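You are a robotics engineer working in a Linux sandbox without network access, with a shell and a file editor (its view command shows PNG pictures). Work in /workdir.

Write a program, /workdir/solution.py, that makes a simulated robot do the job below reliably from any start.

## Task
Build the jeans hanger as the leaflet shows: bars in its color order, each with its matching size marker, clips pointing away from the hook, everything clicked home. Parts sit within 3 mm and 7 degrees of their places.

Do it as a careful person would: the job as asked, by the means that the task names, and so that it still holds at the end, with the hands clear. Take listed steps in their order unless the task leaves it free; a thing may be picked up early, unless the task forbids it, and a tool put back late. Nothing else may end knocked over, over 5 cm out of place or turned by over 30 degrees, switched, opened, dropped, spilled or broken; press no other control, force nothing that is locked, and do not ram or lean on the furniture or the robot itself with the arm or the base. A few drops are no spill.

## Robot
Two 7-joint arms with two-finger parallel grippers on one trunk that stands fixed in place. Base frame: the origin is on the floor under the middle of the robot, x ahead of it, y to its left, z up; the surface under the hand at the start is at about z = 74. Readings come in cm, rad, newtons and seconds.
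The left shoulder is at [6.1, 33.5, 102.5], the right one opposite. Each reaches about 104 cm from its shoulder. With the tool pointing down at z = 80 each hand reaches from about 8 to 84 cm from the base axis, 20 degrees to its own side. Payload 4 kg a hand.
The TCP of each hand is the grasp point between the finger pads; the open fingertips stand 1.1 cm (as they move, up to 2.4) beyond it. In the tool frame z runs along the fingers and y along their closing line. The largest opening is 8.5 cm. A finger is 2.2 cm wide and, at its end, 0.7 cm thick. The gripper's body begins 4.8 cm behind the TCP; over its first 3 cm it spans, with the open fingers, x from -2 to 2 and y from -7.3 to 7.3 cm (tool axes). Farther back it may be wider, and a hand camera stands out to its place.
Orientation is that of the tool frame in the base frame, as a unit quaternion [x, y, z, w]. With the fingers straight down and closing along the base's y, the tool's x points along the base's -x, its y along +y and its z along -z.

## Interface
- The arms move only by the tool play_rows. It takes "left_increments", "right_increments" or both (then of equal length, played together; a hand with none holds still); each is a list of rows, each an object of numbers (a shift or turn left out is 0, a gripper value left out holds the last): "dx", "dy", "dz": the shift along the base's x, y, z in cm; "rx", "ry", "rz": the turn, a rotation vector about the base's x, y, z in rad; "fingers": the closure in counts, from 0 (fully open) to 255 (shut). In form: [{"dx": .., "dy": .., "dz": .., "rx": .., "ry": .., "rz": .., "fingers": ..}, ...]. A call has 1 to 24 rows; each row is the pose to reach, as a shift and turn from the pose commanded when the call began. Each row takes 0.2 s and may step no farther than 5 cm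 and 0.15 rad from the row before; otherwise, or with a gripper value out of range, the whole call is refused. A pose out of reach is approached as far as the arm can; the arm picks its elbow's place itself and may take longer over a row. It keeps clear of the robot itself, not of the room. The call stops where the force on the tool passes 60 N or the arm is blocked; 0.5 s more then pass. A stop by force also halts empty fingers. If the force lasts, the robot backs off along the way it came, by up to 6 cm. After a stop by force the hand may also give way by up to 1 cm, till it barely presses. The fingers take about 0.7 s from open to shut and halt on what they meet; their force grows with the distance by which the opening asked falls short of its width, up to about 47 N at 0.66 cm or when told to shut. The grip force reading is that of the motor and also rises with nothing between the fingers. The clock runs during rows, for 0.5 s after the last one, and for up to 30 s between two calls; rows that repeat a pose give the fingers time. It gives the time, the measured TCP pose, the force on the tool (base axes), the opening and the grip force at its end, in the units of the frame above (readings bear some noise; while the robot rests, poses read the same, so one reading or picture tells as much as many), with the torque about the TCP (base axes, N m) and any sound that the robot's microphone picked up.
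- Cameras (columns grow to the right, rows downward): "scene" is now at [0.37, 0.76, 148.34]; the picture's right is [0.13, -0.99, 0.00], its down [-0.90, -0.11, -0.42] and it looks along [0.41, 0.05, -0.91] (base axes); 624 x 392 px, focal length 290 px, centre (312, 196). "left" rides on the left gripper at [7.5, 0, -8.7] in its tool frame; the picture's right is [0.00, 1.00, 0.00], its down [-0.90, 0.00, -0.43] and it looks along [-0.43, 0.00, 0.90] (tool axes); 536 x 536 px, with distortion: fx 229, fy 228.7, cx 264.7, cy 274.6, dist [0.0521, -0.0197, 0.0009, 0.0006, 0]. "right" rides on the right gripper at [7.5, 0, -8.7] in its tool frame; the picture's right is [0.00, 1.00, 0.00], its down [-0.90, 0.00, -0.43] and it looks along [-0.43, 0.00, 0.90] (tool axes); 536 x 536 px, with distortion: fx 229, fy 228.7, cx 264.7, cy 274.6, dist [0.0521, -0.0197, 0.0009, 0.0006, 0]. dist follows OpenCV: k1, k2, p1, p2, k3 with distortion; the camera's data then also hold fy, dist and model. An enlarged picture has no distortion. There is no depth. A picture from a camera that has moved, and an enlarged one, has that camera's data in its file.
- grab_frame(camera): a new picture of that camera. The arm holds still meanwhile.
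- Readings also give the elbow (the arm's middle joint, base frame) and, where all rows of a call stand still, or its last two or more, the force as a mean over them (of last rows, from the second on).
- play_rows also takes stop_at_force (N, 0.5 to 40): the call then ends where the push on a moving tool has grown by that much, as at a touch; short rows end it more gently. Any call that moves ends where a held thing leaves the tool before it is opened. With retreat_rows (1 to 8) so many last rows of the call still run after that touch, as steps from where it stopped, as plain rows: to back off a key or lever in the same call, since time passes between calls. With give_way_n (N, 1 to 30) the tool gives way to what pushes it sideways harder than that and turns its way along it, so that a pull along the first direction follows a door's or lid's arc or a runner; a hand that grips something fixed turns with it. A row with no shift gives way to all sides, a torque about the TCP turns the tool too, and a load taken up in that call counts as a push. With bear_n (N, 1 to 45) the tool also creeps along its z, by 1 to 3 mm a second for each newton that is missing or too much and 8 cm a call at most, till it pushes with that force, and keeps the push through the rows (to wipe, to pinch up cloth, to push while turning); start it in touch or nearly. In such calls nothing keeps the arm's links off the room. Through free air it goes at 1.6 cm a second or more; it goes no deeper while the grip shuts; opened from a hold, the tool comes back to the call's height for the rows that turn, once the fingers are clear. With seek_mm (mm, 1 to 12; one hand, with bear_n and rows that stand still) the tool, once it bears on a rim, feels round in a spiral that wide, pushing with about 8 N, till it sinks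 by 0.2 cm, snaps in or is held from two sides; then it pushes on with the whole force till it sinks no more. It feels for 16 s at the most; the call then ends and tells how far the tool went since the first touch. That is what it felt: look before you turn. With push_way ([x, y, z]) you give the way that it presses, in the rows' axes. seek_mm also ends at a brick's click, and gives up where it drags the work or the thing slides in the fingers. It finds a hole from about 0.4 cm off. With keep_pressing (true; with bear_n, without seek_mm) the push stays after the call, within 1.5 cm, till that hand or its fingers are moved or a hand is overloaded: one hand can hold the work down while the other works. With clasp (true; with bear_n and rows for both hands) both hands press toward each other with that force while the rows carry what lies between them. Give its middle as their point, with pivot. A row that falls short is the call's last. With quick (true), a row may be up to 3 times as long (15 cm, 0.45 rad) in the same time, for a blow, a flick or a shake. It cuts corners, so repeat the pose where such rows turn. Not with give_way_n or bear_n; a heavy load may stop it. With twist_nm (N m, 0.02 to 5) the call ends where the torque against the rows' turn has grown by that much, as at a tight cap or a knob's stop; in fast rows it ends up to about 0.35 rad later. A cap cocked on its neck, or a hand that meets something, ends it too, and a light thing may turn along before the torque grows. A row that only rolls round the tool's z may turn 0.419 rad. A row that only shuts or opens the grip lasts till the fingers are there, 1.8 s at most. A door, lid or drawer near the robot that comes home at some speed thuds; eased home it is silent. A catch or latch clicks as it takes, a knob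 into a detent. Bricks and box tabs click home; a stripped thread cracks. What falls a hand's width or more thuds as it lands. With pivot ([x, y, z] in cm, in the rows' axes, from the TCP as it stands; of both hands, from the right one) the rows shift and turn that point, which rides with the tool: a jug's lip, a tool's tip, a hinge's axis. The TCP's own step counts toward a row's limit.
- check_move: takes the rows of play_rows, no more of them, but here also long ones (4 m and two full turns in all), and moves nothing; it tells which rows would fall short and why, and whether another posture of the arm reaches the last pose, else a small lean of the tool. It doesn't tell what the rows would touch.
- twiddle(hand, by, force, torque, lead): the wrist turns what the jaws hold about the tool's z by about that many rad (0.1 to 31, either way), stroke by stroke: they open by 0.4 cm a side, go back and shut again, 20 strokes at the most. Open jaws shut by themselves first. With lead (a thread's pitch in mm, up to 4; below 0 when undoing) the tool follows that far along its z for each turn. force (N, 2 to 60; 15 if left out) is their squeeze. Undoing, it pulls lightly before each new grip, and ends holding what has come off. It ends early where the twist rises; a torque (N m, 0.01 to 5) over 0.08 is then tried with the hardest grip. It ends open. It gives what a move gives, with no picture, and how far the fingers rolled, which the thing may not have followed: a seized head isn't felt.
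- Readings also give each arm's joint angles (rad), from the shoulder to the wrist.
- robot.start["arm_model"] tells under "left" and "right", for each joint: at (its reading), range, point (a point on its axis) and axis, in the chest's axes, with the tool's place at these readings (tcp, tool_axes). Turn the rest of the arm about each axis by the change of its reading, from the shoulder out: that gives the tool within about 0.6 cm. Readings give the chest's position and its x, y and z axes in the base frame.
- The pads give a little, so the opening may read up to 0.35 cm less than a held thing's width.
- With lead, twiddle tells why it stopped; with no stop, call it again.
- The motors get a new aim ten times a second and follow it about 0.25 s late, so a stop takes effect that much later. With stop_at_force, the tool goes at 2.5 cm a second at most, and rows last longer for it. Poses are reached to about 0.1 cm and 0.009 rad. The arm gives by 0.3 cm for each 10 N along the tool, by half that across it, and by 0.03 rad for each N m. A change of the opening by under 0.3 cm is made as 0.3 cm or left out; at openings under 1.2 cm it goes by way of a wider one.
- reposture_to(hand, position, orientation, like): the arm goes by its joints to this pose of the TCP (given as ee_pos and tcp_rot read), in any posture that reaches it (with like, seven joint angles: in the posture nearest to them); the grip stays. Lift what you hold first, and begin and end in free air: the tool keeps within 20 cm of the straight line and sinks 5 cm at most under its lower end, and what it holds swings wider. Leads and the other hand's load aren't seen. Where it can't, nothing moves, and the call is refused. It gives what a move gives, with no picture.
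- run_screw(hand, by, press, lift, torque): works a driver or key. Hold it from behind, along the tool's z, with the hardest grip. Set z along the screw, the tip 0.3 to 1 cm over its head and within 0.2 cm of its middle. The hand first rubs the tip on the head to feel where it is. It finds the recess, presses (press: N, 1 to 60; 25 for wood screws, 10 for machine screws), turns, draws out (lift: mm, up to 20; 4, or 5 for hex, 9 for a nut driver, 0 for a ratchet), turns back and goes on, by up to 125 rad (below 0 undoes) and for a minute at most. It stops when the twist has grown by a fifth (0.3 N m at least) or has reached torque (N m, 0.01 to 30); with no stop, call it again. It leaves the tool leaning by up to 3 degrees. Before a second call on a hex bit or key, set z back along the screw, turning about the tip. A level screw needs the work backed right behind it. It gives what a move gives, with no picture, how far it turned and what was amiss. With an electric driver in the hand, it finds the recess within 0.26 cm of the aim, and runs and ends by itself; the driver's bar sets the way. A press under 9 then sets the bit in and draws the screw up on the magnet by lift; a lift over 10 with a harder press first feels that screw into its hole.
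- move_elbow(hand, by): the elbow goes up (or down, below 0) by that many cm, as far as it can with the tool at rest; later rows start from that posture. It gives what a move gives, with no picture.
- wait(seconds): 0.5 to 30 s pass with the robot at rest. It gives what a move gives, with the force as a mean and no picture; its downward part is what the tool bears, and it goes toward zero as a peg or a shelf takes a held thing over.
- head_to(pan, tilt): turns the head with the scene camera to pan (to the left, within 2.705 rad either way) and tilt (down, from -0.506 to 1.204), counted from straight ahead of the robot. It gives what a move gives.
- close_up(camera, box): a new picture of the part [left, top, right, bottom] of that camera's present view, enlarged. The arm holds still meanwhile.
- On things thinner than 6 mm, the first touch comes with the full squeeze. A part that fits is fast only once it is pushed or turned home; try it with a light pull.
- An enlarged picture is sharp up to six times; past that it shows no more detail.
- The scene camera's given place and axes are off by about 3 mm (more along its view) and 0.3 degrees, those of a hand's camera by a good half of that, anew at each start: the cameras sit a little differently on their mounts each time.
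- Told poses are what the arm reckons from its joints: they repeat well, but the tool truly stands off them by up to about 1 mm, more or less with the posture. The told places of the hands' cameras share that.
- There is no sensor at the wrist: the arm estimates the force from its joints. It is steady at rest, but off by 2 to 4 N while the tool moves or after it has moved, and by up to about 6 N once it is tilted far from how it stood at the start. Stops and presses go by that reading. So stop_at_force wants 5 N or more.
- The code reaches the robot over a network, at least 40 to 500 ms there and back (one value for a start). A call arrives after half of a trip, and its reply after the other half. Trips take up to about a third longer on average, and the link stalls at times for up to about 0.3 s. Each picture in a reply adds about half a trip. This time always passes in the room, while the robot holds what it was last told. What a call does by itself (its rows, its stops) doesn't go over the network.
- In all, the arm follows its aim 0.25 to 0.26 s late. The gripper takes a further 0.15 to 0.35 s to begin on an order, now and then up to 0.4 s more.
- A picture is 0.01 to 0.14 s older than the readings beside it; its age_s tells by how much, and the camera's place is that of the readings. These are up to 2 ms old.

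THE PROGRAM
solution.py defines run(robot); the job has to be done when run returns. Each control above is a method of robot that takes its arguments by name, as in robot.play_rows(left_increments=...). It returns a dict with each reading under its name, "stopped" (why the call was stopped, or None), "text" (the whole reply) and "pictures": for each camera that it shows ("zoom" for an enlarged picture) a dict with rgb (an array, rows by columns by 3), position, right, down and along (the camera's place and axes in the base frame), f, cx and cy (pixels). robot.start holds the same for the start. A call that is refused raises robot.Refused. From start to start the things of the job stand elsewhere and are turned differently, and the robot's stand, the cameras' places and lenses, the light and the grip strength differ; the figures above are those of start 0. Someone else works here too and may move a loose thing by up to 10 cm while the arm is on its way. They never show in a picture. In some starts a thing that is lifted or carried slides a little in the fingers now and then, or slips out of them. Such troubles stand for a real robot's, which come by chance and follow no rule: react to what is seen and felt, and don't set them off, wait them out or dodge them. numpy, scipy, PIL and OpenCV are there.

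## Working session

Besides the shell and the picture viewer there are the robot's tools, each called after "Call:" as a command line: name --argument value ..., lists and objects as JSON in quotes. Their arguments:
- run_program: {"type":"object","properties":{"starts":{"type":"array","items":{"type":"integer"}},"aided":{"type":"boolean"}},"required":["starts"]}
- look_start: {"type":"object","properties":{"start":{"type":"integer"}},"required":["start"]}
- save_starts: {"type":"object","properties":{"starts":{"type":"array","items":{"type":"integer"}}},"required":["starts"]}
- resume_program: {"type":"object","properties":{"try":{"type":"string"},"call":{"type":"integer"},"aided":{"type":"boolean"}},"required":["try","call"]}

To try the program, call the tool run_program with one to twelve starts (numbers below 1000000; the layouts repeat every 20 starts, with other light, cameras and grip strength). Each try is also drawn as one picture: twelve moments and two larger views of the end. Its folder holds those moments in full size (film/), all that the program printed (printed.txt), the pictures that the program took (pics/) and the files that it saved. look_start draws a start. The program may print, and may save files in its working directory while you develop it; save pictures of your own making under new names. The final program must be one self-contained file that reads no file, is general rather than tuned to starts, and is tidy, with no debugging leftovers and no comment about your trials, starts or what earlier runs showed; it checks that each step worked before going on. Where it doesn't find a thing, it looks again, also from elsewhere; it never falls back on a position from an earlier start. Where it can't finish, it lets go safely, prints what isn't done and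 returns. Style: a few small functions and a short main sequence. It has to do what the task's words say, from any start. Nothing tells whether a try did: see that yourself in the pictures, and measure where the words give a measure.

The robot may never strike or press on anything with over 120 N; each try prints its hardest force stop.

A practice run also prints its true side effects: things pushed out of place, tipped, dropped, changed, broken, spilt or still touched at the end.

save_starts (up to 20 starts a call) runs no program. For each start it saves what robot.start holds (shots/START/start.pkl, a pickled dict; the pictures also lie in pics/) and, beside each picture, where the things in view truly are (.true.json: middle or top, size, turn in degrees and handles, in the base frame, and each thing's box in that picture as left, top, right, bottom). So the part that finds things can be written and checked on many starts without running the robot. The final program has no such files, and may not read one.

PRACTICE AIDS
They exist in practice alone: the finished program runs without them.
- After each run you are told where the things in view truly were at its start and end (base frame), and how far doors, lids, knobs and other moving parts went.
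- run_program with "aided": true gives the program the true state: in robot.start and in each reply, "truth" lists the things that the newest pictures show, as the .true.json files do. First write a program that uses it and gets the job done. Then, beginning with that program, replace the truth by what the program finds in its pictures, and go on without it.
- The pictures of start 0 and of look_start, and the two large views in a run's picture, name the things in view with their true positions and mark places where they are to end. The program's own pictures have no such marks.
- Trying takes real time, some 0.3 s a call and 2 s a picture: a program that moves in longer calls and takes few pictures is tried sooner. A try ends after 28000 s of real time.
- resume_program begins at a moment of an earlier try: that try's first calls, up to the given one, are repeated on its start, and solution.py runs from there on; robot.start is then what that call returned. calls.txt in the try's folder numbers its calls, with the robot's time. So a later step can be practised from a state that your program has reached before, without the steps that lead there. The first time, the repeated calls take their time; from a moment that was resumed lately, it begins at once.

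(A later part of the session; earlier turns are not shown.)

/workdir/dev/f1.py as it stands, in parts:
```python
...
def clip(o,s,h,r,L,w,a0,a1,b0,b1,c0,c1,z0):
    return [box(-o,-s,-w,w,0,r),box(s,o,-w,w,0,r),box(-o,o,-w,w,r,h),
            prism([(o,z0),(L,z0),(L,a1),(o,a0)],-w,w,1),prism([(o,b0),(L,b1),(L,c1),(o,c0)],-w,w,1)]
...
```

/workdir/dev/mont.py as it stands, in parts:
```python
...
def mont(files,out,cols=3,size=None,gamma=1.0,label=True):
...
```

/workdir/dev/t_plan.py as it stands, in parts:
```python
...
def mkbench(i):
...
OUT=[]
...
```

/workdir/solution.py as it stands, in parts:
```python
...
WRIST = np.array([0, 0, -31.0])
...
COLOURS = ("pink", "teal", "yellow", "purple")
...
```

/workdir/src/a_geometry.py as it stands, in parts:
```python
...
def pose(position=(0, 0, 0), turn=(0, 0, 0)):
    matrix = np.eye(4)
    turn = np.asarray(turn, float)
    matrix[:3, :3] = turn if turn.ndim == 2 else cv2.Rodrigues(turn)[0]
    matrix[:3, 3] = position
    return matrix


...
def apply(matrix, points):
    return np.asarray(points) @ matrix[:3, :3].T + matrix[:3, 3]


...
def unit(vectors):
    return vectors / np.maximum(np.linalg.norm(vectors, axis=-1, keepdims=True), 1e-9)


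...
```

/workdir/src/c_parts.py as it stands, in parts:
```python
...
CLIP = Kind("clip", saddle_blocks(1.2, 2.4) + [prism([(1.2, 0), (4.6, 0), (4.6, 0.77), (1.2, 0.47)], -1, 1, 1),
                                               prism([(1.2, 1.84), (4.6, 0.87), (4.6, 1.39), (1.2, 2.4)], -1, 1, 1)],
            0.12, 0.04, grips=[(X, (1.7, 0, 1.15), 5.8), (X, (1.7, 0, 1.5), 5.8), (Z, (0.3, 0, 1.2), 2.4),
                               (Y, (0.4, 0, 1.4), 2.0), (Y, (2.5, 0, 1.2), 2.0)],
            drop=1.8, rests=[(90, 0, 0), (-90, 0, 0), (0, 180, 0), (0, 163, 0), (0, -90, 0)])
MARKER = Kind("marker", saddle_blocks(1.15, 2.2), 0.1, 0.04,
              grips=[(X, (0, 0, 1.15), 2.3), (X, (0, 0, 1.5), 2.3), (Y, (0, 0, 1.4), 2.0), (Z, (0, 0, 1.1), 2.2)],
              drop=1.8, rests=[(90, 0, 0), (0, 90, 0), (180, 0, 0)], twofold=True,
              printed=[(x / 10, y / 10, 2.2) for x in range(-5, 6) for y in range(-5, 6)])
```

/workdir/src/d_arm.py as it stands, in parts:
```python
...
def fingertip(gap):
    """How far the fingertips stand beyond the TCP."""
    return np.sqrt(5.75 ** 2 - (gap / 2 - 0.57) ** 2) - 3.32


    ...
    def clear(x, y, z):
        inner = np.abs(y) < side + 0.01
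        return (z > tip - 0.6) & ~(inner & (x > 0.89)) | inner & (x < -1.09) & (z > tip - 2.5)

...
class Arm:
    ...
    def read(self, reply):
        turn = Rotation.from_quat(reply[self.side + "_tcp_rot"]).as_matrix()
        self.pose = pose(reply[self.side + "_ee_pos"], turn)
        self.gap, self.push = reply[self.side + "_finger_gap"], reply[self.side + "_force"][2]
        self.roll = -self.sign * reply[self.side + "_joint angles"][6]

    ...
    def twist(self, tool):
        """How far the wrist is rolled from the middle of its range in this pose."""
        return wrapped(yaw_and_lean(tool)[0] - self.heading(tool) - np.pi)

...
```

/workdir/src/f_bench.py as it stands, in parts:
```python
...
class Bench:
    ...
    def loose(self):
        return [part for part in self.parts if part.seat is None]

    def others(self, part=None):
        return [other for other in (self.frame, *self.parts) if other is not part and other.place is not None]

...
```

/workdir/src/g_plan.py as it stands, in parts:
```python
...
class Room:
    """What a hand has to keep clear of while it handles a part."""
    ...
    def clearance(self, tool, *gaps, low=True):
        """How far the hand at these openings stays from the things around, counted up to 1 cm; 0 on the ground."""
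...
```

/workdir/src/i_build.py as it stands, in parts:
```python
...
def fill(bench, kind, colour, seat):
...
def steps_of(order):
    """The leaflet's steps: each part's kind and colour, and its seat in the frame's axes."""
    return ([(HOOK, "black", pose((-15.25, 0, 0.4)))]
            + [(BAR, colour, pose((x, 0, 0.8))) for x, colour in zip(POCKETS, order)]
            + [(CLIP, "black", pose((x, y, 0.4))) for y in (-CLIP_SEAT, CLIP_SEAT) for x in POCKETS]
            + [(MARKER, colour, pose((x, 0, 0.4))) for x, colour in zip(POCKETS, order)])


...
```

```bash
cd /workdir; cat src/h_move.py src/i_build.py; cat dev/t_plan.py
```

```text
# ---------------------------------------------------------------- getting about, and looking round

def raised(tool, height):
    return nudged(tool, max(0, height - tool[2, 3]) * Z)


def park(bench, *arms):
    for arm in arms:
        if not arm.parked:
            arm.move(raised(arm.aim, bench.level + 14), raised(arm.aim, bench.level + 14) if arm.aim[0, 3] < 45 else
                     raised(nudged(arm.aim, (45 - arm.aim[0, 3]) * X), 95), tool_pose((22, arm.sign * 66, 100), arm.sign * 0.75 * np.pi))
            arm.parked = True


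def routes(bench, arm, goal):
    """Ways to a pose, the low and direct ones first: each goes up, across and down."""
    for height in bench.level + np.array([7, 14, 24]):
        start, end = raised(arm.aim, height), raised(goal, height)
        middle = np.array([45, (start[1, 3] + end[1, 3]) / 2, max(start[2, 3], end[2, 3])])
        for via in ([], [pose(start[:3, 3], end[:3, :3])], [pose(end[:3, 3], start[:3, :3])],
                    [pose(middle, start[:3, :3]), pose(middle, end[:3, :3])]):
            yield [start, *via, end, goal]


def travel(bench, arm, goal, gap=None):
    """Moves a hand over the parts and round whatever stands, with the other arm out of the way."""
    park(bench, *(other for other in bench.arms if other is not arm))
    room, gaps = Room(bench), {round(arm.gap, 1), round(gap or arm.gap, 1)}

    def merit(route):
        path = arm.path(route, 2, 0.1)
        spans = [np.linalg.norm(apply(tool, WRIST) - arm.shoulder) for tool in path]
        return min(min(spans) - 25, 72 - max(spans), *(room.clearance(tool, *gaps, low=False) for tool in path))

    needed = min(0.9, *(room.clearance(tool, *gaps, low=False) - 0.1 for tool in (arm.aim, goal)))
    route = next((route for route in routes(bench, arm, goal) if merit(route) >= needed), None)
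    arm.parked = False
    if not arm.move(*(route or max(routes(bench, arm, goal), key=merit)), gap=gap, step=3.5):
        raise Trouble(f"the {arm.side} arm was stopped on its way")


def lookouts(bench):
    """Gives the scene camera's way of taking pictures, and then a hand camera's from one place after another."""
    park(bench, *bench.arms)
    yield bench.scene.close_up
    for arm, (x, y, lean) in itertools.product(bench.arms[::-1], ((48, 8, 0.7), (34, 8, 0), (34, 42, 0), (50, 35, 0.7))):
        travel(bench, arm, tool_pose((x, arm.sign * y, 100), np.pi, -lean * Y), 8.5)
        yield arm.look


def first_found(bench, name, finder):
    """What the finder makes of the first lookout from which it sees anything."""
    for look in lookouts(bench):
        found = finder(look)
        if found is not None:
            return found
    raise Trouble(f"the {name} can't be made out")


def find_parts(bench):
    """Finds the frame and all loose parts afresh."""
    for part in bench.loose():
        part.place = None
    bench.set_frame(first_found(bench, "frame", functools.partial(find_frame, bench)))
    for look in lookouts(bench):
        whole = look(WORK_AREA)
        for part in bench.loose():
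            if part.place is None:
                search(bench, part, whole, look)
        if all(part.place is not None for part in bench.loose()):
            return


def look_round(bench, arm):
    """Takes three pictures of this arm's side of the table, calibrates its camera and measures the frame with it."""
    middle, views = bench.frame.middle, []
    outlook = tool_pose((middle[0] + 5, middle[1] + 24 * arm.sign - 10, 106), arm.sign * np.pi / 2, -0.4 * Y)
    for shift in ((0, 0, 0), (0, -5 * arm.sign, 0), (-4.5, 0, -2)):
        travel(bench, arm, nudged(outlook, shift), 8.5)
        views.append(arm.look())
    for shift in (-9, -5, -13):
        travel(bench, arm, tool_pose((middle[0], middle[1] + shift * arm.sign, bench.level + 13), arm.sign * np.pi / 2), 6)
        if arm.calibrate():
            break
    travel(bench, arm, tool_pose((middle[0], middle[1] - 2, bench.level + 15), np.pi / 2 * (arm.sign + 1) - np.pi / 2), 8.5)
    found = find_frame(bench, arm.look)
    return standing_points(views, TABLE + 4.5), found


def survey(bench):
    """Learns the table: the frame, the board, whatever stands around, and where the cameras truly sit."""
    park(bench, *bench.arms[::-1])
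    bench.robot.head_to(pan=0, tilt=0.89)
    bench.scene = Camera(bench.robot, "scene", bench.robot.grab_frame(camera="scene")["pictures"]["scene"])
    bench.set_frame(first_found(bench, "frame", functools.partial(find_frame, bench)))
    find_surfaces(bench)
    points, frames = zip(*(look_round(bench, arm) for arm in bench.arms))
    frames = [place for place in frames if place is not None]
    if not frames:
        raise Trouble("the hands' cameras don't see the frame")
    bench.standing, bench.level = columns_under(np.vstack(points), TABLE), np.mean([place[2, 3] for place in frames])
    bench.set_frame(frames[-1])
    park(bench, *bench.arms)
    seen = find_frame(bench, bench.scene.close_up)
    if seen is not None and np.linalg.norm((seen - bench.frame.place)[:3, 3]) < 2:
        bench.scene.correct(bench.scene.whole, seen, bench.frame.place)
        find_surfaces(bench)


def colour_order(bench):
    """Reads the bars' order off the leaflet that stands behind the frame."""
    offset = bench.standing - bench.frame.middle
    sheet = bench.standing[(offset[:, 0] > 0) & (np.abs(offset[:, 1]) < 26) & (offset[:, 2] < 14)]
    if not len(sheet):
        raise Trouble("no leaflet stands behind the frame")
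    spot = np.array([np.percentile(sheet[:, 0], 15), np.median(sheet[:, 1]), TABLE + 9])
    return first_found(bench, "leaflet", lambda look: read_leaflet(look(spot + box(0, 0, -24, 24, -10, 10)), spot))


# ---------------------------------------------------------------- taking parts and seating them

def look_at(bench, arm, part):
    """Measures a loose part and its neighbours from the hand."""
    spot, half = part.middle, part.kind.length / 2 + 5
    view = arm.look(spot + box(-half, half, -half, half, 0, 0))
    place, trust = examine(bench, part, view, spot, 2)
    note('look', part, place, trust, view)
    if trust < 1.1:
        raise Trouble(f"the {part.name} isn't where it was")
    part.place = place
    for other in bench.loose():
        if other is not part and other.place is not None and np.linalg.norm(other.middle - spot) < half + 2:
            found = fit([view], other.kind, other.place, slack=(0.5, 0.5, 0.1, 0.03, 0.03, 0.1), widest=0.5)
            other.place = found.place if found.share > 0.75 else other.place


def approach(bench, plan, planner):
    """Hovers over the planned grasp, looks at the part and plans anew from what it sees."""
    for _ in range(2):
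        last = plan.grasp
        travel(bench, last.arm, nudged(last.tool, 6 * Z), last.opening)
        look_at(bench, last.arm, plan.part)
        plan = planner([plan.part])
        if plan is None or np.linalg.norm(turn_between(last.tool, plan.grasp.tool)) < 0.5:
            break
    return plan


def take(bench, plan):
    """Grips the part and lifts it. Gives its pose in the tool's axes."""
    part, (_, arm, tool, width, opening) = plan.part, plan.grasp
    note('take', plan)
    travel(bench, arm, nudged(tool, 5 * Z), opening)
    arm.move(nudged(tool, 3 * Z))
    if not arm.lower(3, 8, 0.45) and arm.pose[2, 3] > tool[2, 3] + 0.3:
        raise Trouble(f"the fingers met something beside the {part.name}")
    arm.grip(0)
    hold = inverse(arm.pose) @ part.place
    hold[1, 3] = (inverse(tool) @ part.place)[1, 3]
    if not -0.4 < arm.gap - width < 0.2:
        arm.grip(opening)
        raise Trouble(f"the fingers missed the {part.name}")
    part.place = None
    arm.move(nudged(arm.aim, 5 * Z), step=2)
    return hold


def check_held(arm, part, width):
    if arm.gap < width - 0.5:
        raise Trouble(f"the {part.name} slipped out of the fingers")


def put_down(bench, arm, part, hold, goal):
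    """Lowers a held part onto the ground with the tool at the goal, and lets go."""
    travel(bench, arm, nudged(goal, 5 * Z))
    arm.move(nudged(goal, 2.4 * Z))
    if not arm.lower(2.4, 6):
        arm.move(nudged(arm.aim, 0.1 * Z))
    resting = part.kind.settled(arm.pose @ hold)[0]
    part.place = part.kind.lying(resting, apply(resting, part.kind.middle), bench.level)
    arm.grip(min(arm.gap + 1.2, 8.5))
    arm.move(nudged(arm.aim, 5 * Z), step=1.5)


def sight_seat(bench, arm, part, hold, seat):
    """Measures the held part and its seat in the same pictures. Gives the part's pose in the hand and the seat's."""
    kind, held = part.kind, arm.pose @ hold
    views = [arm.look(), arm.look(apply(arm.pose, box(-3, 5, -4.2, 4.2, 2, 5)) if kind is not BAR else apply(arm.pose, box(6, 13, -4, 4, 2, 5)))]
    in_hand = best_fit(views[kind is not BAR:], kind, [nudged(held, 0.5 * arm.pose[:3, :3] @ way) for way in (0 * X, Z, -Z, X, -X)],
                       0.8, slack=(0.5, 0.05, 0.5, 0.01, 0.2, 0.01), axes=arm.pose[:3, :3], widest=0.5)
    cover = [apply(in_hand.place, kind.blocks)]
    frame = best_fit(views, FRAME, around(bench.frame.place, 0.5), 0.75, slack=(1, 1, 0.1, 0.003, 0.003, 0.05),
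                     others=cover + bench.blocks(bench.frame), widest=0.5)
    note('sight', part, in_hand, hold, frame, views)
    if in_hand.share < 0.5:
        raise Trouble(f"the {part.name} doesn't sit in the fingers as it should")
    if frame.share < 0.5:
        raise Trouble("the frame isn't where it was")
    bench.set_frame(frame.place)
    target = frame.place @ seat
    if kind in (CLIP, MARKER):
        bar = min((other for other in bench.parts if other.kind is BAR), key=lambda other: abs(other.seat[0, 3] - seat[0, 3]))
        found = fit(views[1:], BAR, frame.place @ bar.seat, slack=(0.1, 0.1, 0.03, 0.001, 0.001, 0.002),
                    others=cover + bench.blocks(bar), widest=0.2)
        note('bar', found, frame.place @ bar.seat, views[1], in_hand, kind)
        target = found.place @ inverse(bar.seat) @ seat
    return inverse(arm.pose) @ in_hand.place, target


def press_home(arm, goal, drop):
    """Lowers the held part into its seat, feeling for it if it stands on the rim, and presses till it clicks.

    Tells whether the part went past the rim."""
    def left():
        return arm.pose[2, 3] - goal[2, 3]

    arm.clicked = False
    arm.settle(nudged(goal, (drop + 0.25) * Z))
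    arm.lower(drop + 0.4, 6, 0.2)
    note('touched', left(), arm.pose, goal)
    if left() > drop - 0.45:
        arm.bear(20, seek_mm=2.5)
        note('sought', left(), arm.pose, goal)
        if left() > drop - 0.45:
            return False
    for force in (30, 45):
        if not arm.clicked:
            arm.bear(force)
            note('pressed', left(), arm.pose, goal)
    if not arm.clicked:
        arm.play([nudged(arm.aim, -depth * Z) for depth in np.r_[0.3:2.8:0.2]])
        arm.move(nudged(arm.pose, 0.0 * Z))
        note('pushed', left(), arm.pose, goal)
    return True


def seat_part(bench, plan, hold, seat):
    """Carries a held part over its seat and clicks it home."""
    part, arm, width = plan.part, plan.grasp.arm, plan.grasp.width
    seat = min((seat @ flip for flip in part.kind.flips),
               key=lambda way: np.linalg.norm(turn_between(bench.frame.place @ way, plan.goal @ hold)))
    goal, over = plan.goal, (part.kind.drop + 0.7) * Z
    travel(bench, arm, nudged(goal, over + 1.5 * Z))
    for _ in range(4):
        for _ in range(3):
            arm.move(nudged(goal, over), step=1, stop_at_force=8)
            check_held(arm, part, width)
            hold, target = sight_seat(bench, arm, part, hold, seat)
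            last, goal = goal, target @ inverse(hold)
            if np.abs(goal - last).max() < 0.6:
                break
        arm.move(nudged(goal, over))
        if press_home(arm, goal, part.kind.drop):
            break
    else:
        raise Trouble(f"the {part.name} doesn't find its seat")
    clicked = arm.clicked
    arm.grip(arm.gap + 0.55)
    arm.move(nudged(arm.aim, 4 * Z), step=1)
    part.seat, part.place = seat, bench.frame.place @ seat
    note('seated', part, clicked, bench, arm)


def in_the_way(bench, kind, seat):
    """The loose parts that lie where this one or the fingers that seat it have to go."""
    margin = 0.5 + 1.9 * np.abs(kind.grips[0].across)
    low, high = kind.cloud.min(0) - margin, kind.cloud.max(0) + margin
    into = inverse(bench.frame.place @ seat)
    return [part for part in bench.loose() if part.place is not None
            and np.any(np.all(((points := apply(into @ part.place, part.kind.cloud)) > low) & (points < high), 1))]


def advance(bench, kind, colour, seat):
    """Takes one part: to the seat if it can, or else to a better place. Tells whether the seat is filled."""
    wanted = [part for part in bench.loose() if (part.kind, part.colour) == (kind, colour) and part.place is not None]
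    if not wanted:
        raise Trouble(f"no {colour} {kind.name} is to be seen")
    blockers = in_the_way(bench, kind, seat)
    planner = functools.partial(best_plan, bench, seat=seat, direct=not blockers)
    plan = planner(blockers or wanted)
    if plan is None and not blockers:
        planner = functools.partial(best_plan, bench, seat=seat, direct=False)
        plan = planner([other for other in bench.loose() if other.place is not None and other not in wanted
                        and min(np.linalg.norm(other.middle - part.middle) for part in wanted) < 7])
    if plan is None:
        raise Trouble(f"there is no way to take a {colour} {kind.name}")
    plan = approach(bench, plan, planner)
    if plan is None:
        return False
    hold = take(bench, plan)
    arm = plan.grasp.arm
    try:
        if plan.seats:
            seat_part(bench, plan, hold, seat)
        else:
            put_down(bench, arm, plan.part, hold, plan.goal)
    except Trouble:
        if arm.gap > plan.grasp.width - 0.5:
            put_down(bench, arm, plan.part, hold, plan.grasp.tool)
        raise
    return plan.seats


def fill(bench, kind, colour, seat):
    for _ in range(10):
        try:
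            if advance(bench, kind, colour, seat):
                return
        except Trouble as trouble:
            print(f"Looking again: {trouble}.")
            find_parts(bench)
    raise Trouble(f"a {colour} {kind.name} couldn't be fitted")


def steps_of(order):
    """The leaflet's steps: each part's kind and colour, and its seat in the frame's axes."""
    return ([(HOOK, "black", pose((-15.25, 0, 0.4)))]
            + [(BAR, colour, pose((x, 0, 0.8))) for x, colour in zip(POCKETS, order)]
            + [(CLIP, "black", pose((x, y, 0.4))) for y in (-CLIP_SEAT, CLIP_SEAT) for x in POCKETS]
            + [(MARKER, colour, pose((x, 0, 0.4))) for x, colour in zip(POCKETS, order)])


def run(robot):
    bench = Bench(robot)
    try:
        survey(bench)
        steps = steps_of(colour_order(bench))
        bench.parts = [Part(kind, colour) for kind, colour, _ in steps[1:] + steps[:1]]
        find_parts(bench)
        note('surveyed', bench)
        for step in steps:
            fill(bench, *step)
        print("The hanger is built.")
    except Trouble as trouble:
        print(f"Not finished: {trouble}. Still loose: {', '.join(part.name for part in bench.loose()) or 'everything'}.")
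    park(bench, *bench.arms)
__name__='x'
exec(open('/workdir/dev/t_survey.py').read())
def mkbench(i):
    st=pickle.load(open(f'/workdir/shots/{i}/start.pkl','rb'))
    class R: start=st
    b=Bench(R); s=pickle.load(open(f'/workdir/dev/cache/survey{i}.pkl','rb')); b.level=74.6
    b.standing=pickle.load(open(f'/workdir/dev/cache/stand{i}.pkl','rb')); b.board=s['board']; K={k.name:k for k in (HOOK,BAR,CLIP,MARKER)}
    b.parts=[Part(K[k],c,p) for k,c,p in s['parts']]; b.set_frame(s['frame'])
    for p in b.parts:
        f,t=p.kind.settled(p.place)
        if t<0.22/np.sqrt(p.kind.length): p.place=f
    for a in b.arms: a.reaches=lambda *g:True; a.parked=True
    return b
OUT=[]
def approach(bench,plan,planner): return plan
def take(bench,plan):
    for a in bench.arms: a.parked=a is not plan.grasp.arm
    global CUR; CUR=plan
    return inverse(plan.grasp.tool)@plan.part.place
def lean(T): return round(np.degrees(np.arcsin(T[2,0])))
def seat_part(bench,plan,hold,seat):
    p=plan.part; OUT.append(f'{plan.grasp.arm.side[0].upper()}{p.kind.name[0]}'+(f'({plan.grasp.cost:.1f})' if plan.grasp.cost>2.2 else '')); p.seat=seat; p.place=bench.frame.place@seat
def put_down(bench,arm,part,hold,goal):
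    r,t=part.kind.settled(goal@hold); z0=part.place[2,2]; part.place=part.kind.lying(r,apply(r,part.kind.middle),74.6); d=part.middle-bench.frame.middle
    OUT.append(f'[{arm.side[0]}{part.kind.name[0]} {z0:.0f}>{r[2,2]:.0f} {lean(CUR.grasp.tool)}/{lean(goal)} w{CUR.grasp.width} c{CUR.grasp.cost:.1f} @{d[0]:.0f},{d[1]:.0f}]')
def find_parts(b): raise Trouble('stop')
for i in map(int,sys.argv[1:]):
    b=mkbench(i); t=time.time(); OUT.clear()
    try:
        for st in steps_of(COLOURS): fill(b,*st)
    except Trouble as e: OUT.append('FAIL')
    print(i,'%.0fs'%(time.time()-t),*OUT,flush=True)
```

```bash
cd /workdir; cat dev/t_survey.py dev/data.py dev/mont.py; ls shots shots/2 shots/2/pics runs runs/014*; cat shots/2/pics/*scene.true.json | head -c 1500
```

```text
exec(open('/workdir/dev/data.py').read())
LOG=[]
def note(*a): LOG.append(a)
class FakeScene:
    def __init__(s,S): s.S=S; s.n=0
    def close_up(s,camera,box):
        s.n+=1; W=s.S['scene']; l,t,r,b=box; f=W['f']*624/(r-l)
        p=dict(W,f=f,cx=(W['cx']-l)*f/W['f'],cy=(W['cy']-t)*f/W['f'])
        v=View(p,np.eye(4)); px=np.stack(np.meshgrid(np.arange(624),np.arange(392)),-1)
        pts=apply(v.pose,np.dstack([(px-v.centre)/v.f,np.ones((392,624))])*50)
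        out=np.zeros((392,624,3),np.uint8)
        for q in sorted([s.S[k] for k in ('scene','tile0','tile1','tile2','tile3','leaflet')],key=lambda q:q['f']):
            u=View(q,np.eye(4)); pp=u.pixels(pts); src=u.rgb if u.f<1.3*f else cv2.GaussianBlur(u.rgb,(0,0),0.4*u.f/f)
            m=u.holds(pp,1); out[m]=sample(src,pp)[m]
        p['rgb']=out; return dict(pictures=dict(zoom=p))
def desc(kind,P):
    c=apply(P,kind.middle); return np.r_[c,np.degrees(np.arctan2(P[1,0],P[0,0])),np.degrees(np.arccos(np.clip(P[2,2],-1,1)))]
def fake_bench(S):
    b=Bench.__new__(Bench); r=FakeScene(S); b.robot=r; b.scene=Camera(r,'scene',S['scene']); b.level=74.6; b.frame,b.parts=Part(FRAME,'white'),[]; return b
if __name__=='__main__':
  for i in map(int,sys.argv[1:]):
    S=load(i); b=fake_bench(S); b.standing=pickle.load(open(f'/workdir/dev/cache/stand{i}.pkl','rb')); t=time.time(); T=S['truth']
    b.frame.place=find_frame(b,b.scene.close_up); ok=True; d=np.array(T[0]['centre'])-b.frame.middle
    F=FRAME.lying(pose(turn=np.radians(T[0]['yaw'])*Z),T[0]['centre'],74.6); b.scene.correct(b.scene.whole,b.frame.place,F); b.set_frame(F)
    find_surfaces(b)
    v=mkview(S['leaflet']); order=read_leaflet(v,b.frame.middle+[25,0,8])
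    print(i,ok,np.round(d,1),np.round(np.r_[b.board.min(0),b.board.max(0)]-np.tile(b.frame.middle[:2],2),1),order and ''.join(o[:2] for o in order),'%.1fs'%(time.time()-t))
    b.parts=[Part(BAR,c) for c in COLOURS]+[Part(MARKER,c) for c in COLOURS]+[Part(CLIP,'black') for _ in range(8)]+[Part(HOOK,'black')]
    whole=b.scene.close_up(WORK_AREA); n=b.robot.n
    for p in b.parts:
        LOG.clear(); search(b,p,whole,b.scene.close_up); ok=p.place is not None
        if not ok or max(l[4] for l in LOG)<1.2 or sorted([0]+[l[4] for l in LOG])[-2]>0.9: print('  ',i,p.name,' | '.join('%.2f %s %.2f'%(l[2],np.round(l[3][:2]),l[4]) for l in LOG))
        if not ok: print('   MISSING',p.name); continue
        c=[t for t in T if p.kind.name in t['name'] and (p.colour=='black' or p.colour in t['name'])]
        if not c: continue
        tr=min(c,key=lambda t:np.linalg.norm(t['centre']-p.middle)); d=desc(p.kind,p.place)-[*tr['centre'],tr['yaw'],tr['tilt']]; m=360/len(p.kind.flips); d[3]=(d[3]+m/2)%m-m/2
        if p.kind is HOOK: d[:2]*=np.linalg.norm(d[:2])>3
        if np.abs(d[3:]).max()>12 or np.abs(d[:3]).max()>0.8: print('   BAD',p.name,tr['tilt'],np.round(d,1))
    print('   pics',b.robot.n-n,'%.0fs'%(time.time()-t))
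    pickle.dump(dict(frame=b.frame.place,board=b.board,parts=[(p.kind.name,p.colour,p.place) for p in b.parts]),open(f'/workdir/dev/cache/survey{i}.pkl','wb'))
import glob,pickle,sys,time
sys.path.insert(0,'/workdir/dev')
exec(''.join(open(f).read() for f in sorted(glob.glob('/workdir/src/[a-z]_*.py'))))
from mont import mont
np.set_printoptions(precision=3,suppress=True,linewidth=170)
def load(i):
    S=pickle.load(open(glob.glob(f'/workdir/runs/01[1-3]_start{i}/views.pkl')[0],'rb'))
    for v in S.values():
        if isinstance(v,dict): v['rgb']=cv2.imdecode(v['rgb'],1)
    return S
def mkview(p,mount=None):
    v=View(p,np.eye(4) if mount is None else mount)
    if 'tool' in p: v.screens=apply(p['tool'],hand_blocks(p['gap']))
    return v
def overlay(view,items,gamma=0.7,r=5):
    im=(255*(view.rgb[:,:,::-1]/255.)**gamma).astype(np.uint8).copy()
    for shape,place in items:
        pts,_,_,rim=seen_edges(view,shape,place,())
        for p,q in zip(view.pixels(pts),rim): cv2.circle(im,tuple(np.int32(np.round(p*8))),r,(0,255,0) if q else (0,0,255),-1,cv2.LINE_AA,3)
    return im
def eul(T): return np.r_[T[:3,3],np.degrees(Rotation.from_matrix(T[:3,:3]).as_euler('xyz'))]
import cv2,numpy as np,sys,glob
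def mont(files,out,cols=3,size=None,gamma=1.0,label=True):
    ims=[]
    for f in files:
        im=cv2.imread(f) if isinstance(f,str) else f
        if size: im=cv2.resize(im,(size,int(size*im.shape[0]/im.shape[1])),interpolation=cv2.INTER_AREA)
        if gamma!=1: im=(255*(im/255.)**gamma).astype(np.uint8)
        im=im.copy()
        if label and isinstance(f,str): cv2.putText(im,f.split('/')[-1][:-4],(4,16),0,0.5,(0,255,255),1)
        ims.append(im)
    h=max(i.shape[0] for i in ims); w=max(i.shape[1] for i in ims)
    rows=(len(ims)+cols-1)//cols
    M=np.zeros((rows*h,cols*w,3),np.uint8)
    for k,im in enumerate(ims):
        M[k//cols*h:k//cols*h+im.shape[0],k%cols*w:k%cols*w+im.shape[1]]=im
    cv2.imwrite(out,M)
if __name__=='__main__':
    import argparse
    a=argparse.ArgumentParser(); a.add_argument('out'); a.add_argument('files',nargs='+'); a.add_argument('-c',type=int,default=3); a.add_argument('-s',type=int); a.add_argument('-g',type=float,default=1.0)
    a=a.parse_args(); mont(a.files,a.out,a.c,a.s,a.g)
runs:
002_start1
003_start0
004_start0
005_start0
006_start0
007_start0
008_start0
009_start0
010_start0
010_start14
011_start0
011_start1
012_start10
012_start2
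012_start3
012_start4
012_start5
012_start6
012_start7
012_start8
012_start9
013_start11
013_start12
013_start13
013_start14
013_start15
013_start16
013_start17
013_start18
013_start19
014_start0

runs/014_start0:
calls.txt
film
film.png
pics
printed.txt
solution.py

shots:
0
1
10
11
12
13
14
15
16
17
18
19
2
3
4
5
6
7
8
9

shots/2:
pics
start.pkl

shots/2/pics:
000_left.json
000_left.png
000_left.true.json
000_right.json
000_right.png
000_right.true.json
000_scene.json
000_scene.png
000_scene.true.json
{"time_s": 0.0, "things": [{"name": "hanger frame", "centre": [55.1, -0.6, 75.4], "size": [34.7, 29.4, 1.6], "yaw": -90.0, "tilt": 0, "foot_top_z": [74.6, 76.2], "box": [277, 150, 388, 233]}, {"name": "hanger hook", "centre": [44.5, 21.1, 75.7], "size": [10.5, 6.6, 2.2], "yaw": -90.0, "tilt": 0, "foot_top_z": [74.6, 76.8], "box": [242, 200, 276, 219]}, {"name": "pink hanger bar", "centre": [55.1, 34.5, 75.3], "size": [1.5, 28.0, 1.4], "yaw": -90.0, "tilt": 0, "foot_top_z": [74.6, 76.0], "box": [210, 147, 237, 216]}, {"name": "teal hanger bar", "centre": [61.0, 42.7, 75.3], "size": [1.5, 28.0, 1.4], "yaw": 86.0, "tilt": 0, "foot_top_z": [74.6, 76.0], "box": [187, 134, 222, 198]}, {"name": "yellow hanger bar", "centre": [55.1, 30.0, 75.3], "size": [1.5, 28.0, 1.4], "yaw": -90.0, "tilt": 0, "foot_top_z": [74.6, 76.0], "box": [225, 148, 250, 217]}, {"name": "purple hanger bar", "centre": [55.1, 39.0, 75.3], "size": [1.5, 28.0, 1.4], "yaw": -90.0, "tilt": 0, "foot_top_z": [74.6, 76.0], "box": [196, 146, 225, 215]}, {"name": "hanger clip", "centre": [47.9, -21.3, 75.6], "size": [5.8, 2.0, 2.4], "yaw": 0.0, "tilt": 90, "foot_top_z": [74.6, 76.6], "box": [392, 201, 403, 221]}, {"name": "hanger clip", "centre": [54.7, -26.4, 75.8], "size": [5.8, 2.0, 2.4], "yaw": -98.0, "tilt": 0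, "foot_top_z": [74.6, 77.0], "box": [402, 187, 422, 200]}, {"name": "hanger clip", "centre": [61.3, -26.4, 75.8], "size": [5.8, 2.0, 2.4], "yaw": -87.0, "tilt": 0, "foot_top_z": [74.6, 77.0], "box": [400, 172
```

```bash
cd /workdir; cat > dev/topview.py <<'EOF'
def topview(b,extra=(),s=6):
    im=np.full((80*s,130*s,3),255,np.uint8)
    def px(p): p=np.asarray(p); return np.stack([(65-p[...,1])*s,(95-p[...,0])*s],-1)
    cv2.polylines(im,[np.int32(px(b.board))],True,(120,160,200),1)
    for p in b.standing: cv2.circle(im,tuple(np.int32(px(p))),2,(200,200,255) if p[2]<80 else (0,0,255),-1) if p[2]<=81 else None
    C=dict(white=(170,170,170),black=(0,0,0),pink=(180,100,255),teal=(150,160,0),yellow=(0,200,230),purple=(180,50,120))
    for p in b.others():
        for blk in apply(p.place,p.kind.blocks): cv2.fillConvexPoly(im,cv2.convexHull(np.int32(px(blk))),C[p.colour])
        if p.seat is None and p.kind in (CLIP,MARKER): cv2.putText(im,'%d'%np.degrees(np.arccos(np.clip(p.place[2,2],-1,1))),tuple(np.int32(px(p.middle))+8),0,0.4,(255,0,0),1)
    for e in extra:
        for blk in e: cv2.polylines(im,[cv2.convexHull(np.int32(px(blk)))],True,(0,160,0),1)
    return im
EOF
cat > /tmp/t1.py <<'EOF'
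import sys
L=sys.argv[1:]; sys.argv=sys.argv[:1]
exec(open('/workdir/dev/t_plan.py').read()); exec(open('/workdir/dev/topview.py').read())
ims=[]
for i in map(int,L):
    b=mkbench(i); OUT.clear()
    try:
        for st in steps_of(COLOURS): fill(b,*st)
    except Trouble as e: OUT.append('FAIL')
    print(i,*OUT); ims.append(topview(b))
    for p in b.loose(): print('  ',p.name,eul(p.place))
mont(ims,'/tmp/m.png',2)
EOF
rm -f /tmp/m.png; OMP_NUM_THREADS=1 python3 /tmp/t1.py 2 5 10 18
```

```text
Looking again: there is no way to take a black clip.
2 Rh Lb Lb Lb Lb Rc Rc Rc [rc 0>1 -24/58 w5.8 c1.4 @-2,-28] Rc [rc -0>1 -24/58 w5.8 c1.2 @-5,-29] Rc [rc -0>0 0/0 w5.8 c0.0 @-0,-33] [rc 0>1 -24/58 w5.8 c1.4 @-0,-33] Rc [rc -0>0 -24/-24 w5.8 c1.5 @10,-29] [rc 0>1 -24/58 w5.8 c1.4 @10,-29] Rc FAIL
   pink marker [ 42.099 -28.778  74.592   0.     -0.     90.12 ]
   teal marker [ 43.797 -38.104  74.586   0.      0.    160.502]
   yellow marker [ 37.358 -26.817  74.389 -18.425   0.229  70.375]
   purple marker [ 37.999 -33.159  74.512   0.836  19.629 175.081]
   black clip [ 72.385 -33.572  75.113  85.496   7.036 -29.296]
Looking again: there is no way to take a purple marker.
5 Rh Lb Lb Lb Lb Rc Rc [rc 0>1 -24/58 w5.8 c1.2 @10,-30] Rc [rc 0>1 -24/58 w5.8 c1.9 @11,-28] Rc [rc -0>1 -24/58 w5.8 c1.3 @-7,-28] Rc [rc -0>0 0/0 w2.4 c0.1 @1,-28] [rc 0>1 -24/58 w5.8 c1.3 @5,-30] Rc [lc 0>1 -24/58 w5.8 c2.4 @-0,-33] Rc [rc 0>0 0/0 w2.4 c0.8 @11,-33] [rc 0>1 -24/58 w5.8 c1.3 @11,-33] Rc Lm(2.3) Lm Rm FAIL
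   purple marker [  57.878  -38.751   74.989   90.       0.    -166.615]
Looking again: there is no way to take a black clip.
10 Lh Lb Lb Lb Lb Rc Rc Rc [rm 1>1 0/0 w2.3 c0.1 @-0,-33] [rc -0>1 -24/58 w5.8 c1.2 @-7,32] Lc [lc 0>1 -24/58 w5.8 c1.4 @7,32] Lc [rc -0>1 -24/58 w5.8 c2.4 @7,-29] Rc [rc 0>0 -12/-12 w2.4 c1.4 @10,-33] [rc 0>1 -24/58 w5.8 c1.3 @10,-33] Rc FAIL
   pink marker [ 42.493 -18.451  74.587   0.     -0.     69.394]
   teal marker [ 34.208 -28.752  74.316   0.      0.    138.605]
   yellow marker [ 50.    -23.333  74.6    -0.      0.     90.   ]
   purple marker [ 37.102 -23.559  74.594  -0.      0.     89.688]
   black clip [ 66.974 -14.05   75.522 108.661   5.265  54.257]
Looking again: there is no way to take a black clip.
18 Lh Lb Lb Lb Lb Lc Lc Rc [rc 0>1 -12/58 w5.8 c1.2 @-5,-33] Rc [rc 0>1 -12/58 w5.8 c1.4 @5,-33] Rc [lc -0>1 -24/58 w5.8 c2.3 @-0,-29] Rc [rc -1>0 0/58 w2.0 c0.2 @7,-29] [rc 0>1 -24/58 w2.0 c0.1 @7,-29] Rc [rm 1>1 0/0 w2.0 c0.0 @3,-34] FAIL
   pink marker [ 31.985 -22.778  74.593   0.      0.    147.536]
   teal marker [ 48.333 -25.     74.6     0.      0.    180.   ]
   yellow marker [ 31.905 -11.986  74.593   0.      0.    165.287]
   purple marker [ 57.692 -24.049  74.591   0.     -0.     78.853]
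   black clip [ 53.701 -33.621  74.767  90.199  -9.41   91.1  ]
```

View /tmp/m.png

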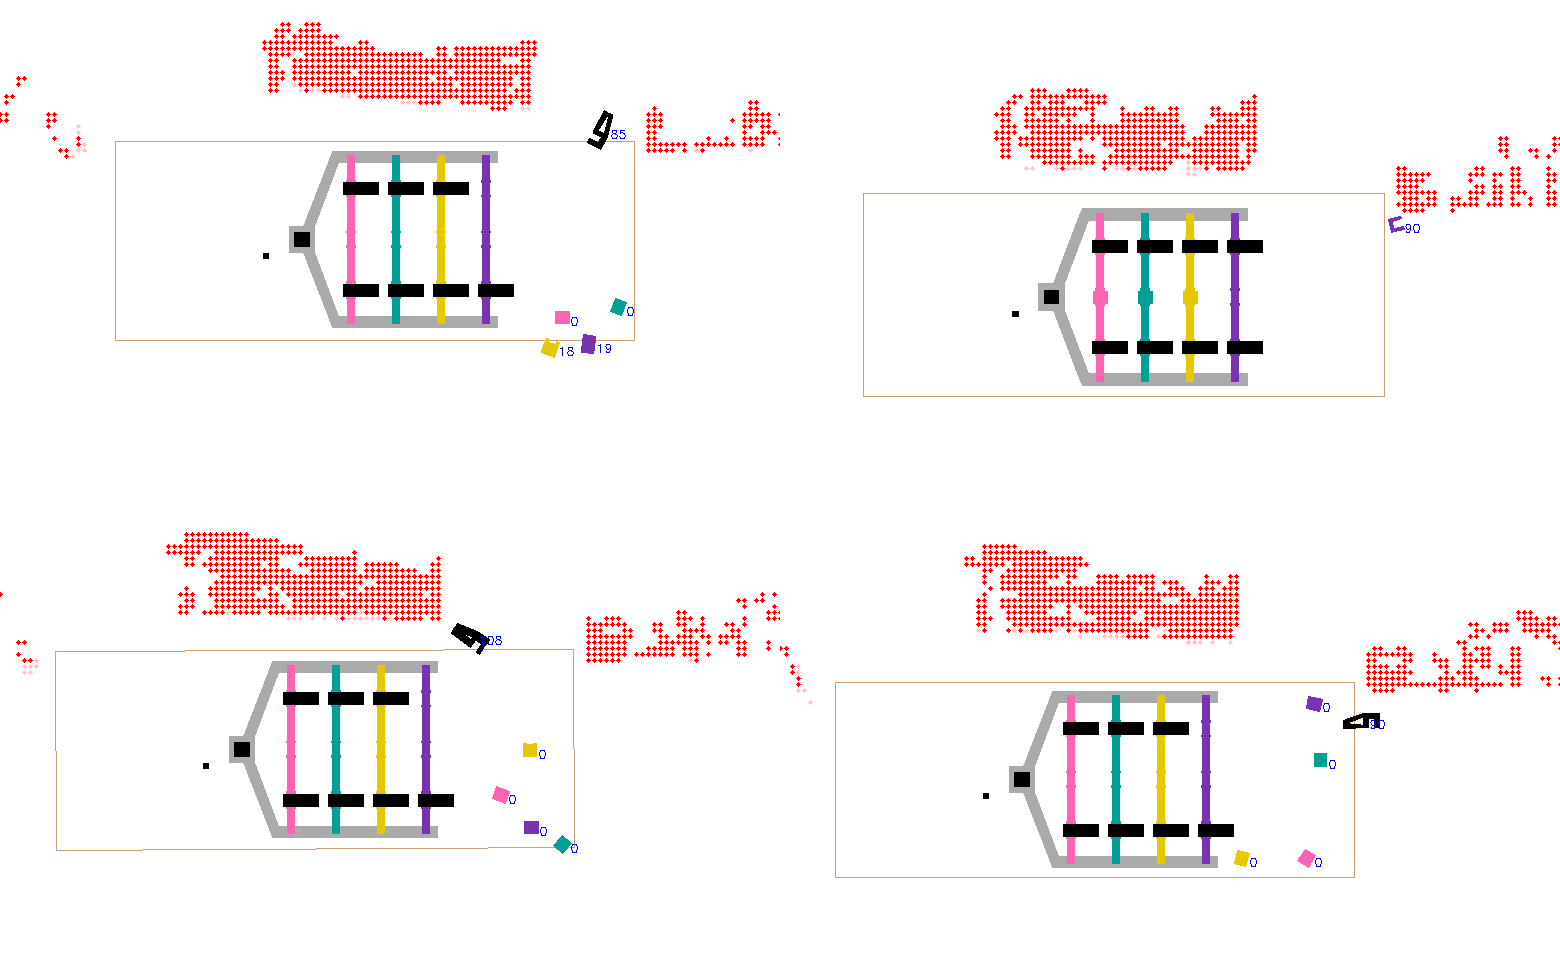

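```bash
cd /workdir; cat > /tmp/t2.py <<'EOF'
import sys
L=sys.argv[1:]; sys.argv=sys.argv[:1]
exec(open('/workdir/dev/t_plan.py').read()); exec(open('/workdir/dev/topview.py').read())
for i in map(int,L):
    b=mkbench(i); OUT.clear()
    try:
        for st in steps_of(COLOURS): fill(b,*st)
    except Trouble as e: OUT.append('FAIL')
    p=b.loose()[-1]; room=Room(b,p); arm=b.arms[1]; print(i,p.name,p.middle)
    for grip,side in itertools.product(p.kind.grips,(1,-1)):
        closing=side*p.place[:3,:3]@grip.across
        if abs(closing[2])>0.5: continue
        row=[]
        for lean in LEANS:
            approach=apply(pose(turn=lean*closing),unit(closing*closing[2]-Z)); spot=apply(p.place,grip.spot)
            tool=pose(spot+(0.35-fingertip(grip.width))*approach,np.column_stack([np.cross(closing,approach),closing,approach]))
            row.append('%d: r%.0f t%.1f c%.1f/%.1f'%(round(np.degrees(lean)),np.linalg.norm(apply(tool,WRIST)-arm.shoulder),arm.twist(tool),room.clearance(tool,grip.width,grip.width+0.6,low=False),room.clearance(tool,grip.width,grip.width+0.6)))
        print('  ',grip.across,grip.spot,side,' | '.join(row))
EOF
OMP_NUM_THREADS=1 python3 /tmp/t2.py 2 5 10 18
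```

```text
Looking again: there is no way to take a black clip.
2 black clip [ 73.281 -35.447  74.998]
   [1. 0. 0.] (1.7, 0, 1.15) 1 0: r71 t1.1 c0.0/0.0 | -12: r74 t1.0 c0.0/0.0 | -24: r77 t1.0 c0.0/0.0 | 20: r66 t1.2 c0.0/0.0 | 48: r63 t1.4 c0.0/0.0 | 58: r62 t1.4 c0.0/0.0
   [1. 0. 0.] (1.7, 0, 1.15) -1 0: r71 t-2.0 c0.0/0.0 | -12: r68 t-1.9 c0.0/0.0 | -24: r65 t-1.9 c0.0/0.0 | 20: r76 t-2.1 c0.0/0.0 | 48: r83 t-2.2 c0.0/0.0 | 58: r86 t-2.3 c0.0/0.0
   [1. 0. 0.] (1.7, 0, 1.5) 1 0: r71 t1.1 c0.0/0.0 | -12: r74 t1.0 c0.0/0.0 | -24: r77 t1.0 c0.0/0.0 | 20: r66 t1.2 c0.0/0.0 | 48: r63 t1.4 c0.0/0.0 | 58: r62 t1.5 c0.0/0.0
   [1. 0. 0.] (1.7, 0, 1.5) -1 0: r71 t-2.0 c0.0/0.0 | -12: r68 t-1.9 c0.0/0.0 | -24: r65 t-1.9 c0.0/0.0 | 20: r76 t-2.1 c0.0/0.0 | 48: r83 t-2.2 c0.0/0.0 | 58: r85 t-2.3 c0.0/0.0
   [0. 0. 1.] (0.3, 0, 1.2) 1 0: r67 t-0.5 c0.0/0.0 | -12: r73 t-0.5 c0.0/0.0 | -24: r79 t-0.4 c0.0/0.0 | 20: r57 t-0.6 c0.0/0.0 | 48: r47 t-0.7 c0.0/0.0 | 58: r45 t-0.8 c0.0/0.0
   [0. 0. 1.] (0.3, 0, 1.2) -1 0: r67 t2.6 c0.0/0.0 | -12: r61 t2.6 c0.0/0.0 | -24: r56 t2.5 c0.0/0.0 | 20: r77 t2.7 c0.0/0.0 | 48: r89 t2.7 c0.0/0.0 | 58: r92 t2.7 c0.0/0.0Traceback (most recent call last):
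  File "/tmp/t2.py", line 7, in <module>
    for st in steps_of(COLOURS): fill(b,*st)
                                 ~~~~^^^^^^^
  File "<string>", line 1262, in fill
  File "<string>", line 1242, in advance
TypeError: 'numpy.ndarray' object is not callable
```

```bash
cd /workdir; cat > /tmp/t2.py <<'EOF'
import sys
L=sys.argv[1:]; sys.argv=sys.argv[:1]
exec(open('/workdir/dev/t_plan.py').read()); exec(open('/workdir/dev/topview.py').read())
for i in map(int,L):
    b=mkbench(i); OUT.clear()
    try:
        for st in steps_of(COLOURS): fill(b,*st)
    except Trouble as e: OUT.append('FAIL')
    p=b.loose()[-1]; room=Room(b,p); arm=b.arms[1]; print(i,p.name,p.middle)
    for grip,side in itertools.product(p.kind.grips,(1,-1)):
        closing=side*p.place[:3,:3]@grip.across
        if abs(closing[2])>0.5: continue
        row=[]
        for ln in np.radians([-36,-24,-12,0,20,35,48,58]):
            ap=apply(pose(turn=ln*closing),unit(closing*closing[2]-Z)); spot=apply(p.place,grip.spot); c=[]
            for d in (0.15,-0.1,-0.4):
                tool=pose(spot+(d-fingertip(grip.width))*ap,np.column_stack([np.cross(closing,ap),closing,ap])); c.append('%.1f'%room.clearance(tool,grip.width,grip.width+0.6))
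            row.append('%d: r%.0f '%(round(np.degrees(ln)),np.linalg.norm(apply(tool,WRIST)-arm.shoulder))+'/'.join(c))
        print('  ',grip.across.argmax(),grip.spot,side,'t%.1f'%arm.twist(tool),' | '.join(row))
EOF
OMP_NUM_THREADS=1 python3 /tmp/t2.py 2 5 10 18 | sed 's/0\.0\/0\.0\/0\.0/-/g'
```

```text
Looking again: there is no way to take a black clip.
2 black clip [ 73.281 -35.447  74.998]
   0 (1.7, 0, 1.15) 1 t1.5 -36: r81 - | -24: r77 0.0/0.0/-1.5 | -12: r74 0.0/1.0/1.0 | 0: r71 0.4/0.4/0.6 | 20: r66 0.0/0.0/-1.7 | 35: r64 - | 48: r63 - | 58: r62 -
   0 (1.7, 0, 1.15) -1 t-2.3 -36: r64 - | -24: r66 0.0/0.0/-1.8 | -12: r68 0.0/-1.7/-1.6 | 0: r71 -1.2/-1.0/-0.7 | 20: r76 0.0/0.0/1.0 | 35: r80 - | 48: r84 - | 58: r86 -
   0 (1.7, 0, 1.5) 1 t1.5 -36: r80 - | -24: r77 0.0/0.0/-1.1 | -12: r74 0.0/1.0/1.0 | 0: r71 0.3/0.4/0.6 | 20: r66 0.0/0.0/-2.0 | 35: r64 - | 48: r63 - | 58: r62 -
   0 (1.7, 0, 1.5) -1 t-2.3 -36: r64 - | -24: r65 0.0/0.0/-2.1 | -12: r68 0.0/-1.8/-1.6 | 0: r71 -1.2/-0.9/-0.6 | 20: r76 0.0/0.0/1.0 | 35: r80 - | 48: r83 - | 58: r86 -
   2 (0.3, 0, 1.2) 1 t-0.8 -36: r85 0.0/0.0/-1.0 | -24: r79 0.0/-0.6/-0.5 | -12: r73 0.5/0.5/0.5 | 0: r67 0.0/1.0/1.0 | 20: r57 0.0/0.0/1.0 | 35: r51 - | 48: r46 - | 58: r44 -
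   2 (0.3, 0, 1.2) -1 t2.7 -36: r50 - | -24: r55 0.0/0.0/1.0 | -12: r61 0.0/0.0/1.0 | 0: r67 0.0/1.0/1.0 | 20: r77 0.0/-0.0/-0.0 | 35: r84 0.0/0.0/-1.0 | 48: r89 - | 58: r93 -
Looking again: there is no way to take a purple marker.
5 purple marker [ 57.623 -37.681  74.989]
   0 (0, 0, 1.15) 1 t-1.8 -36: r61 0.0/-2.7/-2.7 | -24: r58 -2.5/-2.5/-2.5 | -12: r55 -2.5/-2.5/-2.4 | 0: r53 0.0/-1.4/-1.4 | 20: r50 0.0/0.0/0.1 | 35: r50 - | 48: r51 - | 58: r52 -
   0 (0, 0, 1.15) -1 t2.3 -36: r50 - | -24: r50 0.0/0.0/0.2 | -12: r51 0.0/0.0/-0.3 | 0: r53 0.0/-1.4/-1.4 | 20: r57 -2.4/-2.4/-2.4 | 35: r61 0.0/-2.4/-2.4 | 48: r65 0.0/0.0/-2.4 | 58: r68 -
   0 (0, 0, 1.5) 1 t-1.8 -36: r61 0.0/-2.6/-2.5 | -24: r58 -2.3/-2.3/-2.4 | -12: r55 -2.5/-2.5/-2.5 | 0: r52 0.0/-1.0/-1.0 | 20: r50 0.0/0.0/0.3 | 35: r50 - | 48: r51 - | 58: r52 -
   0 (0, 0, 1.5) -1 t2.3 -36: r50 - | -24: r50 0.0/0.0/0.5 | -12: r51 0.0/0.0/-0.0 | 0: r52 0.0/-1.0/-1.0 | 20: r57 -2.4/-2.4/-2.4 | 35: r61 0.0/-2.4/-2.4 | 48: r64 0.0/0.0/-2.4 | 58: r67 -
   2 (0, 0, 1.1) 1 t-2.9 -36: r34 - | -24: r39 0.0/0.0/0.4 | -12: r46 0.0/0.0/-0.2 | 0: r53 0.0/-1.2/-1.2 | 20: r63 0.0/0.0/-2.4 | 35: r71 - | 48: r77 - | 58: r80 -
   2 (0, 0, 1.1) -1 t0.7 -36: r71 - | -24: r65 0.0/0.0/-2.4 | -12: r59 0.0/0.0/-2.4 | 0: r53 0.0/-1.2/-1.2 | 20: r42 0.0/0.0/0.3 | 35: r34 - | 48: r30 - | 58: r28 -
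Looking again: there is no way to take a black clip.
10 black clip [ 68.865 -13.369  74.983]
   0 (1.7, 0, 1.15) 1 t2.4 -36: r59 - | -24: r62 0.0/0.0/-0.8 | -12: r65 0.0/-1.5/-1.5 | 0: r69 -1.5/-1.5/-1.5 | 20: r76 0.0/-0.8/-0.8 | 35: r81 0.0/0.0/-0.1 | 48: r85 - | 58: r88 -
   0 (1.7, 0, 1.15) -1 t-1.3 -36: r81 - | -24: r77 0.0/0.0/-0.6 | -12: r73 0.0/-1.2/-1.2 | 0: r69 -1.5/-1.5/-1.5 | 20: r63 0.0/-1.1/-1.1 | 35: r59 0.0/0.0/-0.4 | 48: r57 - | 58: r57 -
   0 (1.7, 0, 1.5) 1 t2.4 -36: r59 - | -24: r62 0.0/0.0/-1.0 | -12: r65 0.0/-1.5/-1.5 | 0: r69 -1.5/-1.5/-1.5 | 20: r76 0.0/0.0/-0.6 | 35: r81 - | 48: r85 - | 58: r88 -
   0 (1.7, 0, 1.5) -1 t-1.3 -36: r81 - | -24: r77 0.0/0.0/-0.5 | -12: r73 0.0/-1.0/-1.0 | 0: r69 -1.5/-1.5/-1.5 | 20: r63 0.0/0.0/-1.4 | 35: r59 - | 48: r57 - | 58: r57 -
   2 (0.3, 0, 1.2) 1 t0.9 -36: r86 - | -24: r82 - | -12: r77 0.0/0.0/-2.3 | 0: r72 0.0/-0.3/-0.3 | 20: r63 0.0/0.0/1.0 | 35: r57 - | 48: r53 - | 58: r51 -
   2 (0.3, 0, 1.2) -1 t-2.5 -36: r57 - | -24: r62 - | -12: r67 0.0/0.0/1.0 | 0: r72 0.0/1.0/1.0 | 20: r80 0.0/0.0/-0.8 | 35: r86 - | 48: r90 - | 58: r93 -
Looking again: there is no way to take a black clip.
18 black clip [ 54.868 -31.92   75.041]
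   0 (1.7, 0, 1.15) 1 t-3.0 -36: r29 - | -24: r36 0.0/0.0/1.0 | -12: r42 0.0/0.0/1.0 | 0: r49 0.0/0.3/0.3 | 20: r60 0.0/0.0/-2.0 | 35: r68 - | 48: r74 - | 58: r78 -
   0 (1.7, 0, 1.15) -1 t0.0 -36: r69 - | -24: r63 0.0/0.0/-2.5 | -12: r56 0.0/0.0/-2.4 | 0: r49 0.0/-1.0/-0.7 | 20: r38 0.0/0.0/1.0 | 35: r30 - | 48: r25 - | 58: r23 -
   0 (1.7, 0, 1.5) 1 t-3.0 -36: r30 - | -24: r36 0.0/0.0/1.0 | -12: r43 0.0/0.0/1.0 | 0: r50 0.0/-0.1/-0.1 | 20: r61 0.0/0.0/-2.1 | 35: r68 - | 48: r74 - | 58: r78 -
   0 (1.7, 0, 1.5) -1 t0.0 -36: r69 - | -24: r63 0.0/0.0/-2.3 | -12: r56 0.0/0.0/-2.4 | 0: r50 0.0/-1.0/-0.7 | 20: r38 0.0/0.0/1.0 | 35: r30 - | 48: r25 - | 58: r23 -
   2 (0.3, 0, 1.2) 1 t2.1 -36: r53 0.0/0.0/0.6 | -24: r51 0.0/-0.1/0.1 | -12: r50 -0.9/-0.8/-0.8 | 0: r49 -1.7/-1.7/-1.7 | 20: r51 0.0/-2.0/-1.9 | 35: r53 0.0/0.0/-1.5 | 48: r56 - | 58: r58 -
   2 (0.3, 0, 1.2) -1 t-2.1 -36: r53 0.0/0.0/-1.4 | -24: r51 0.0/-2.0/-2.0 | -12: r50 -2.0/-1.9/-1.9 | 0: r49 -1.7/-1.7/-1.7 | 20: r50 0.0/-0.2/-0.2 | 35: r52 0.0/0.0/0.6 | 48: r55 - | 58: r57 -
```

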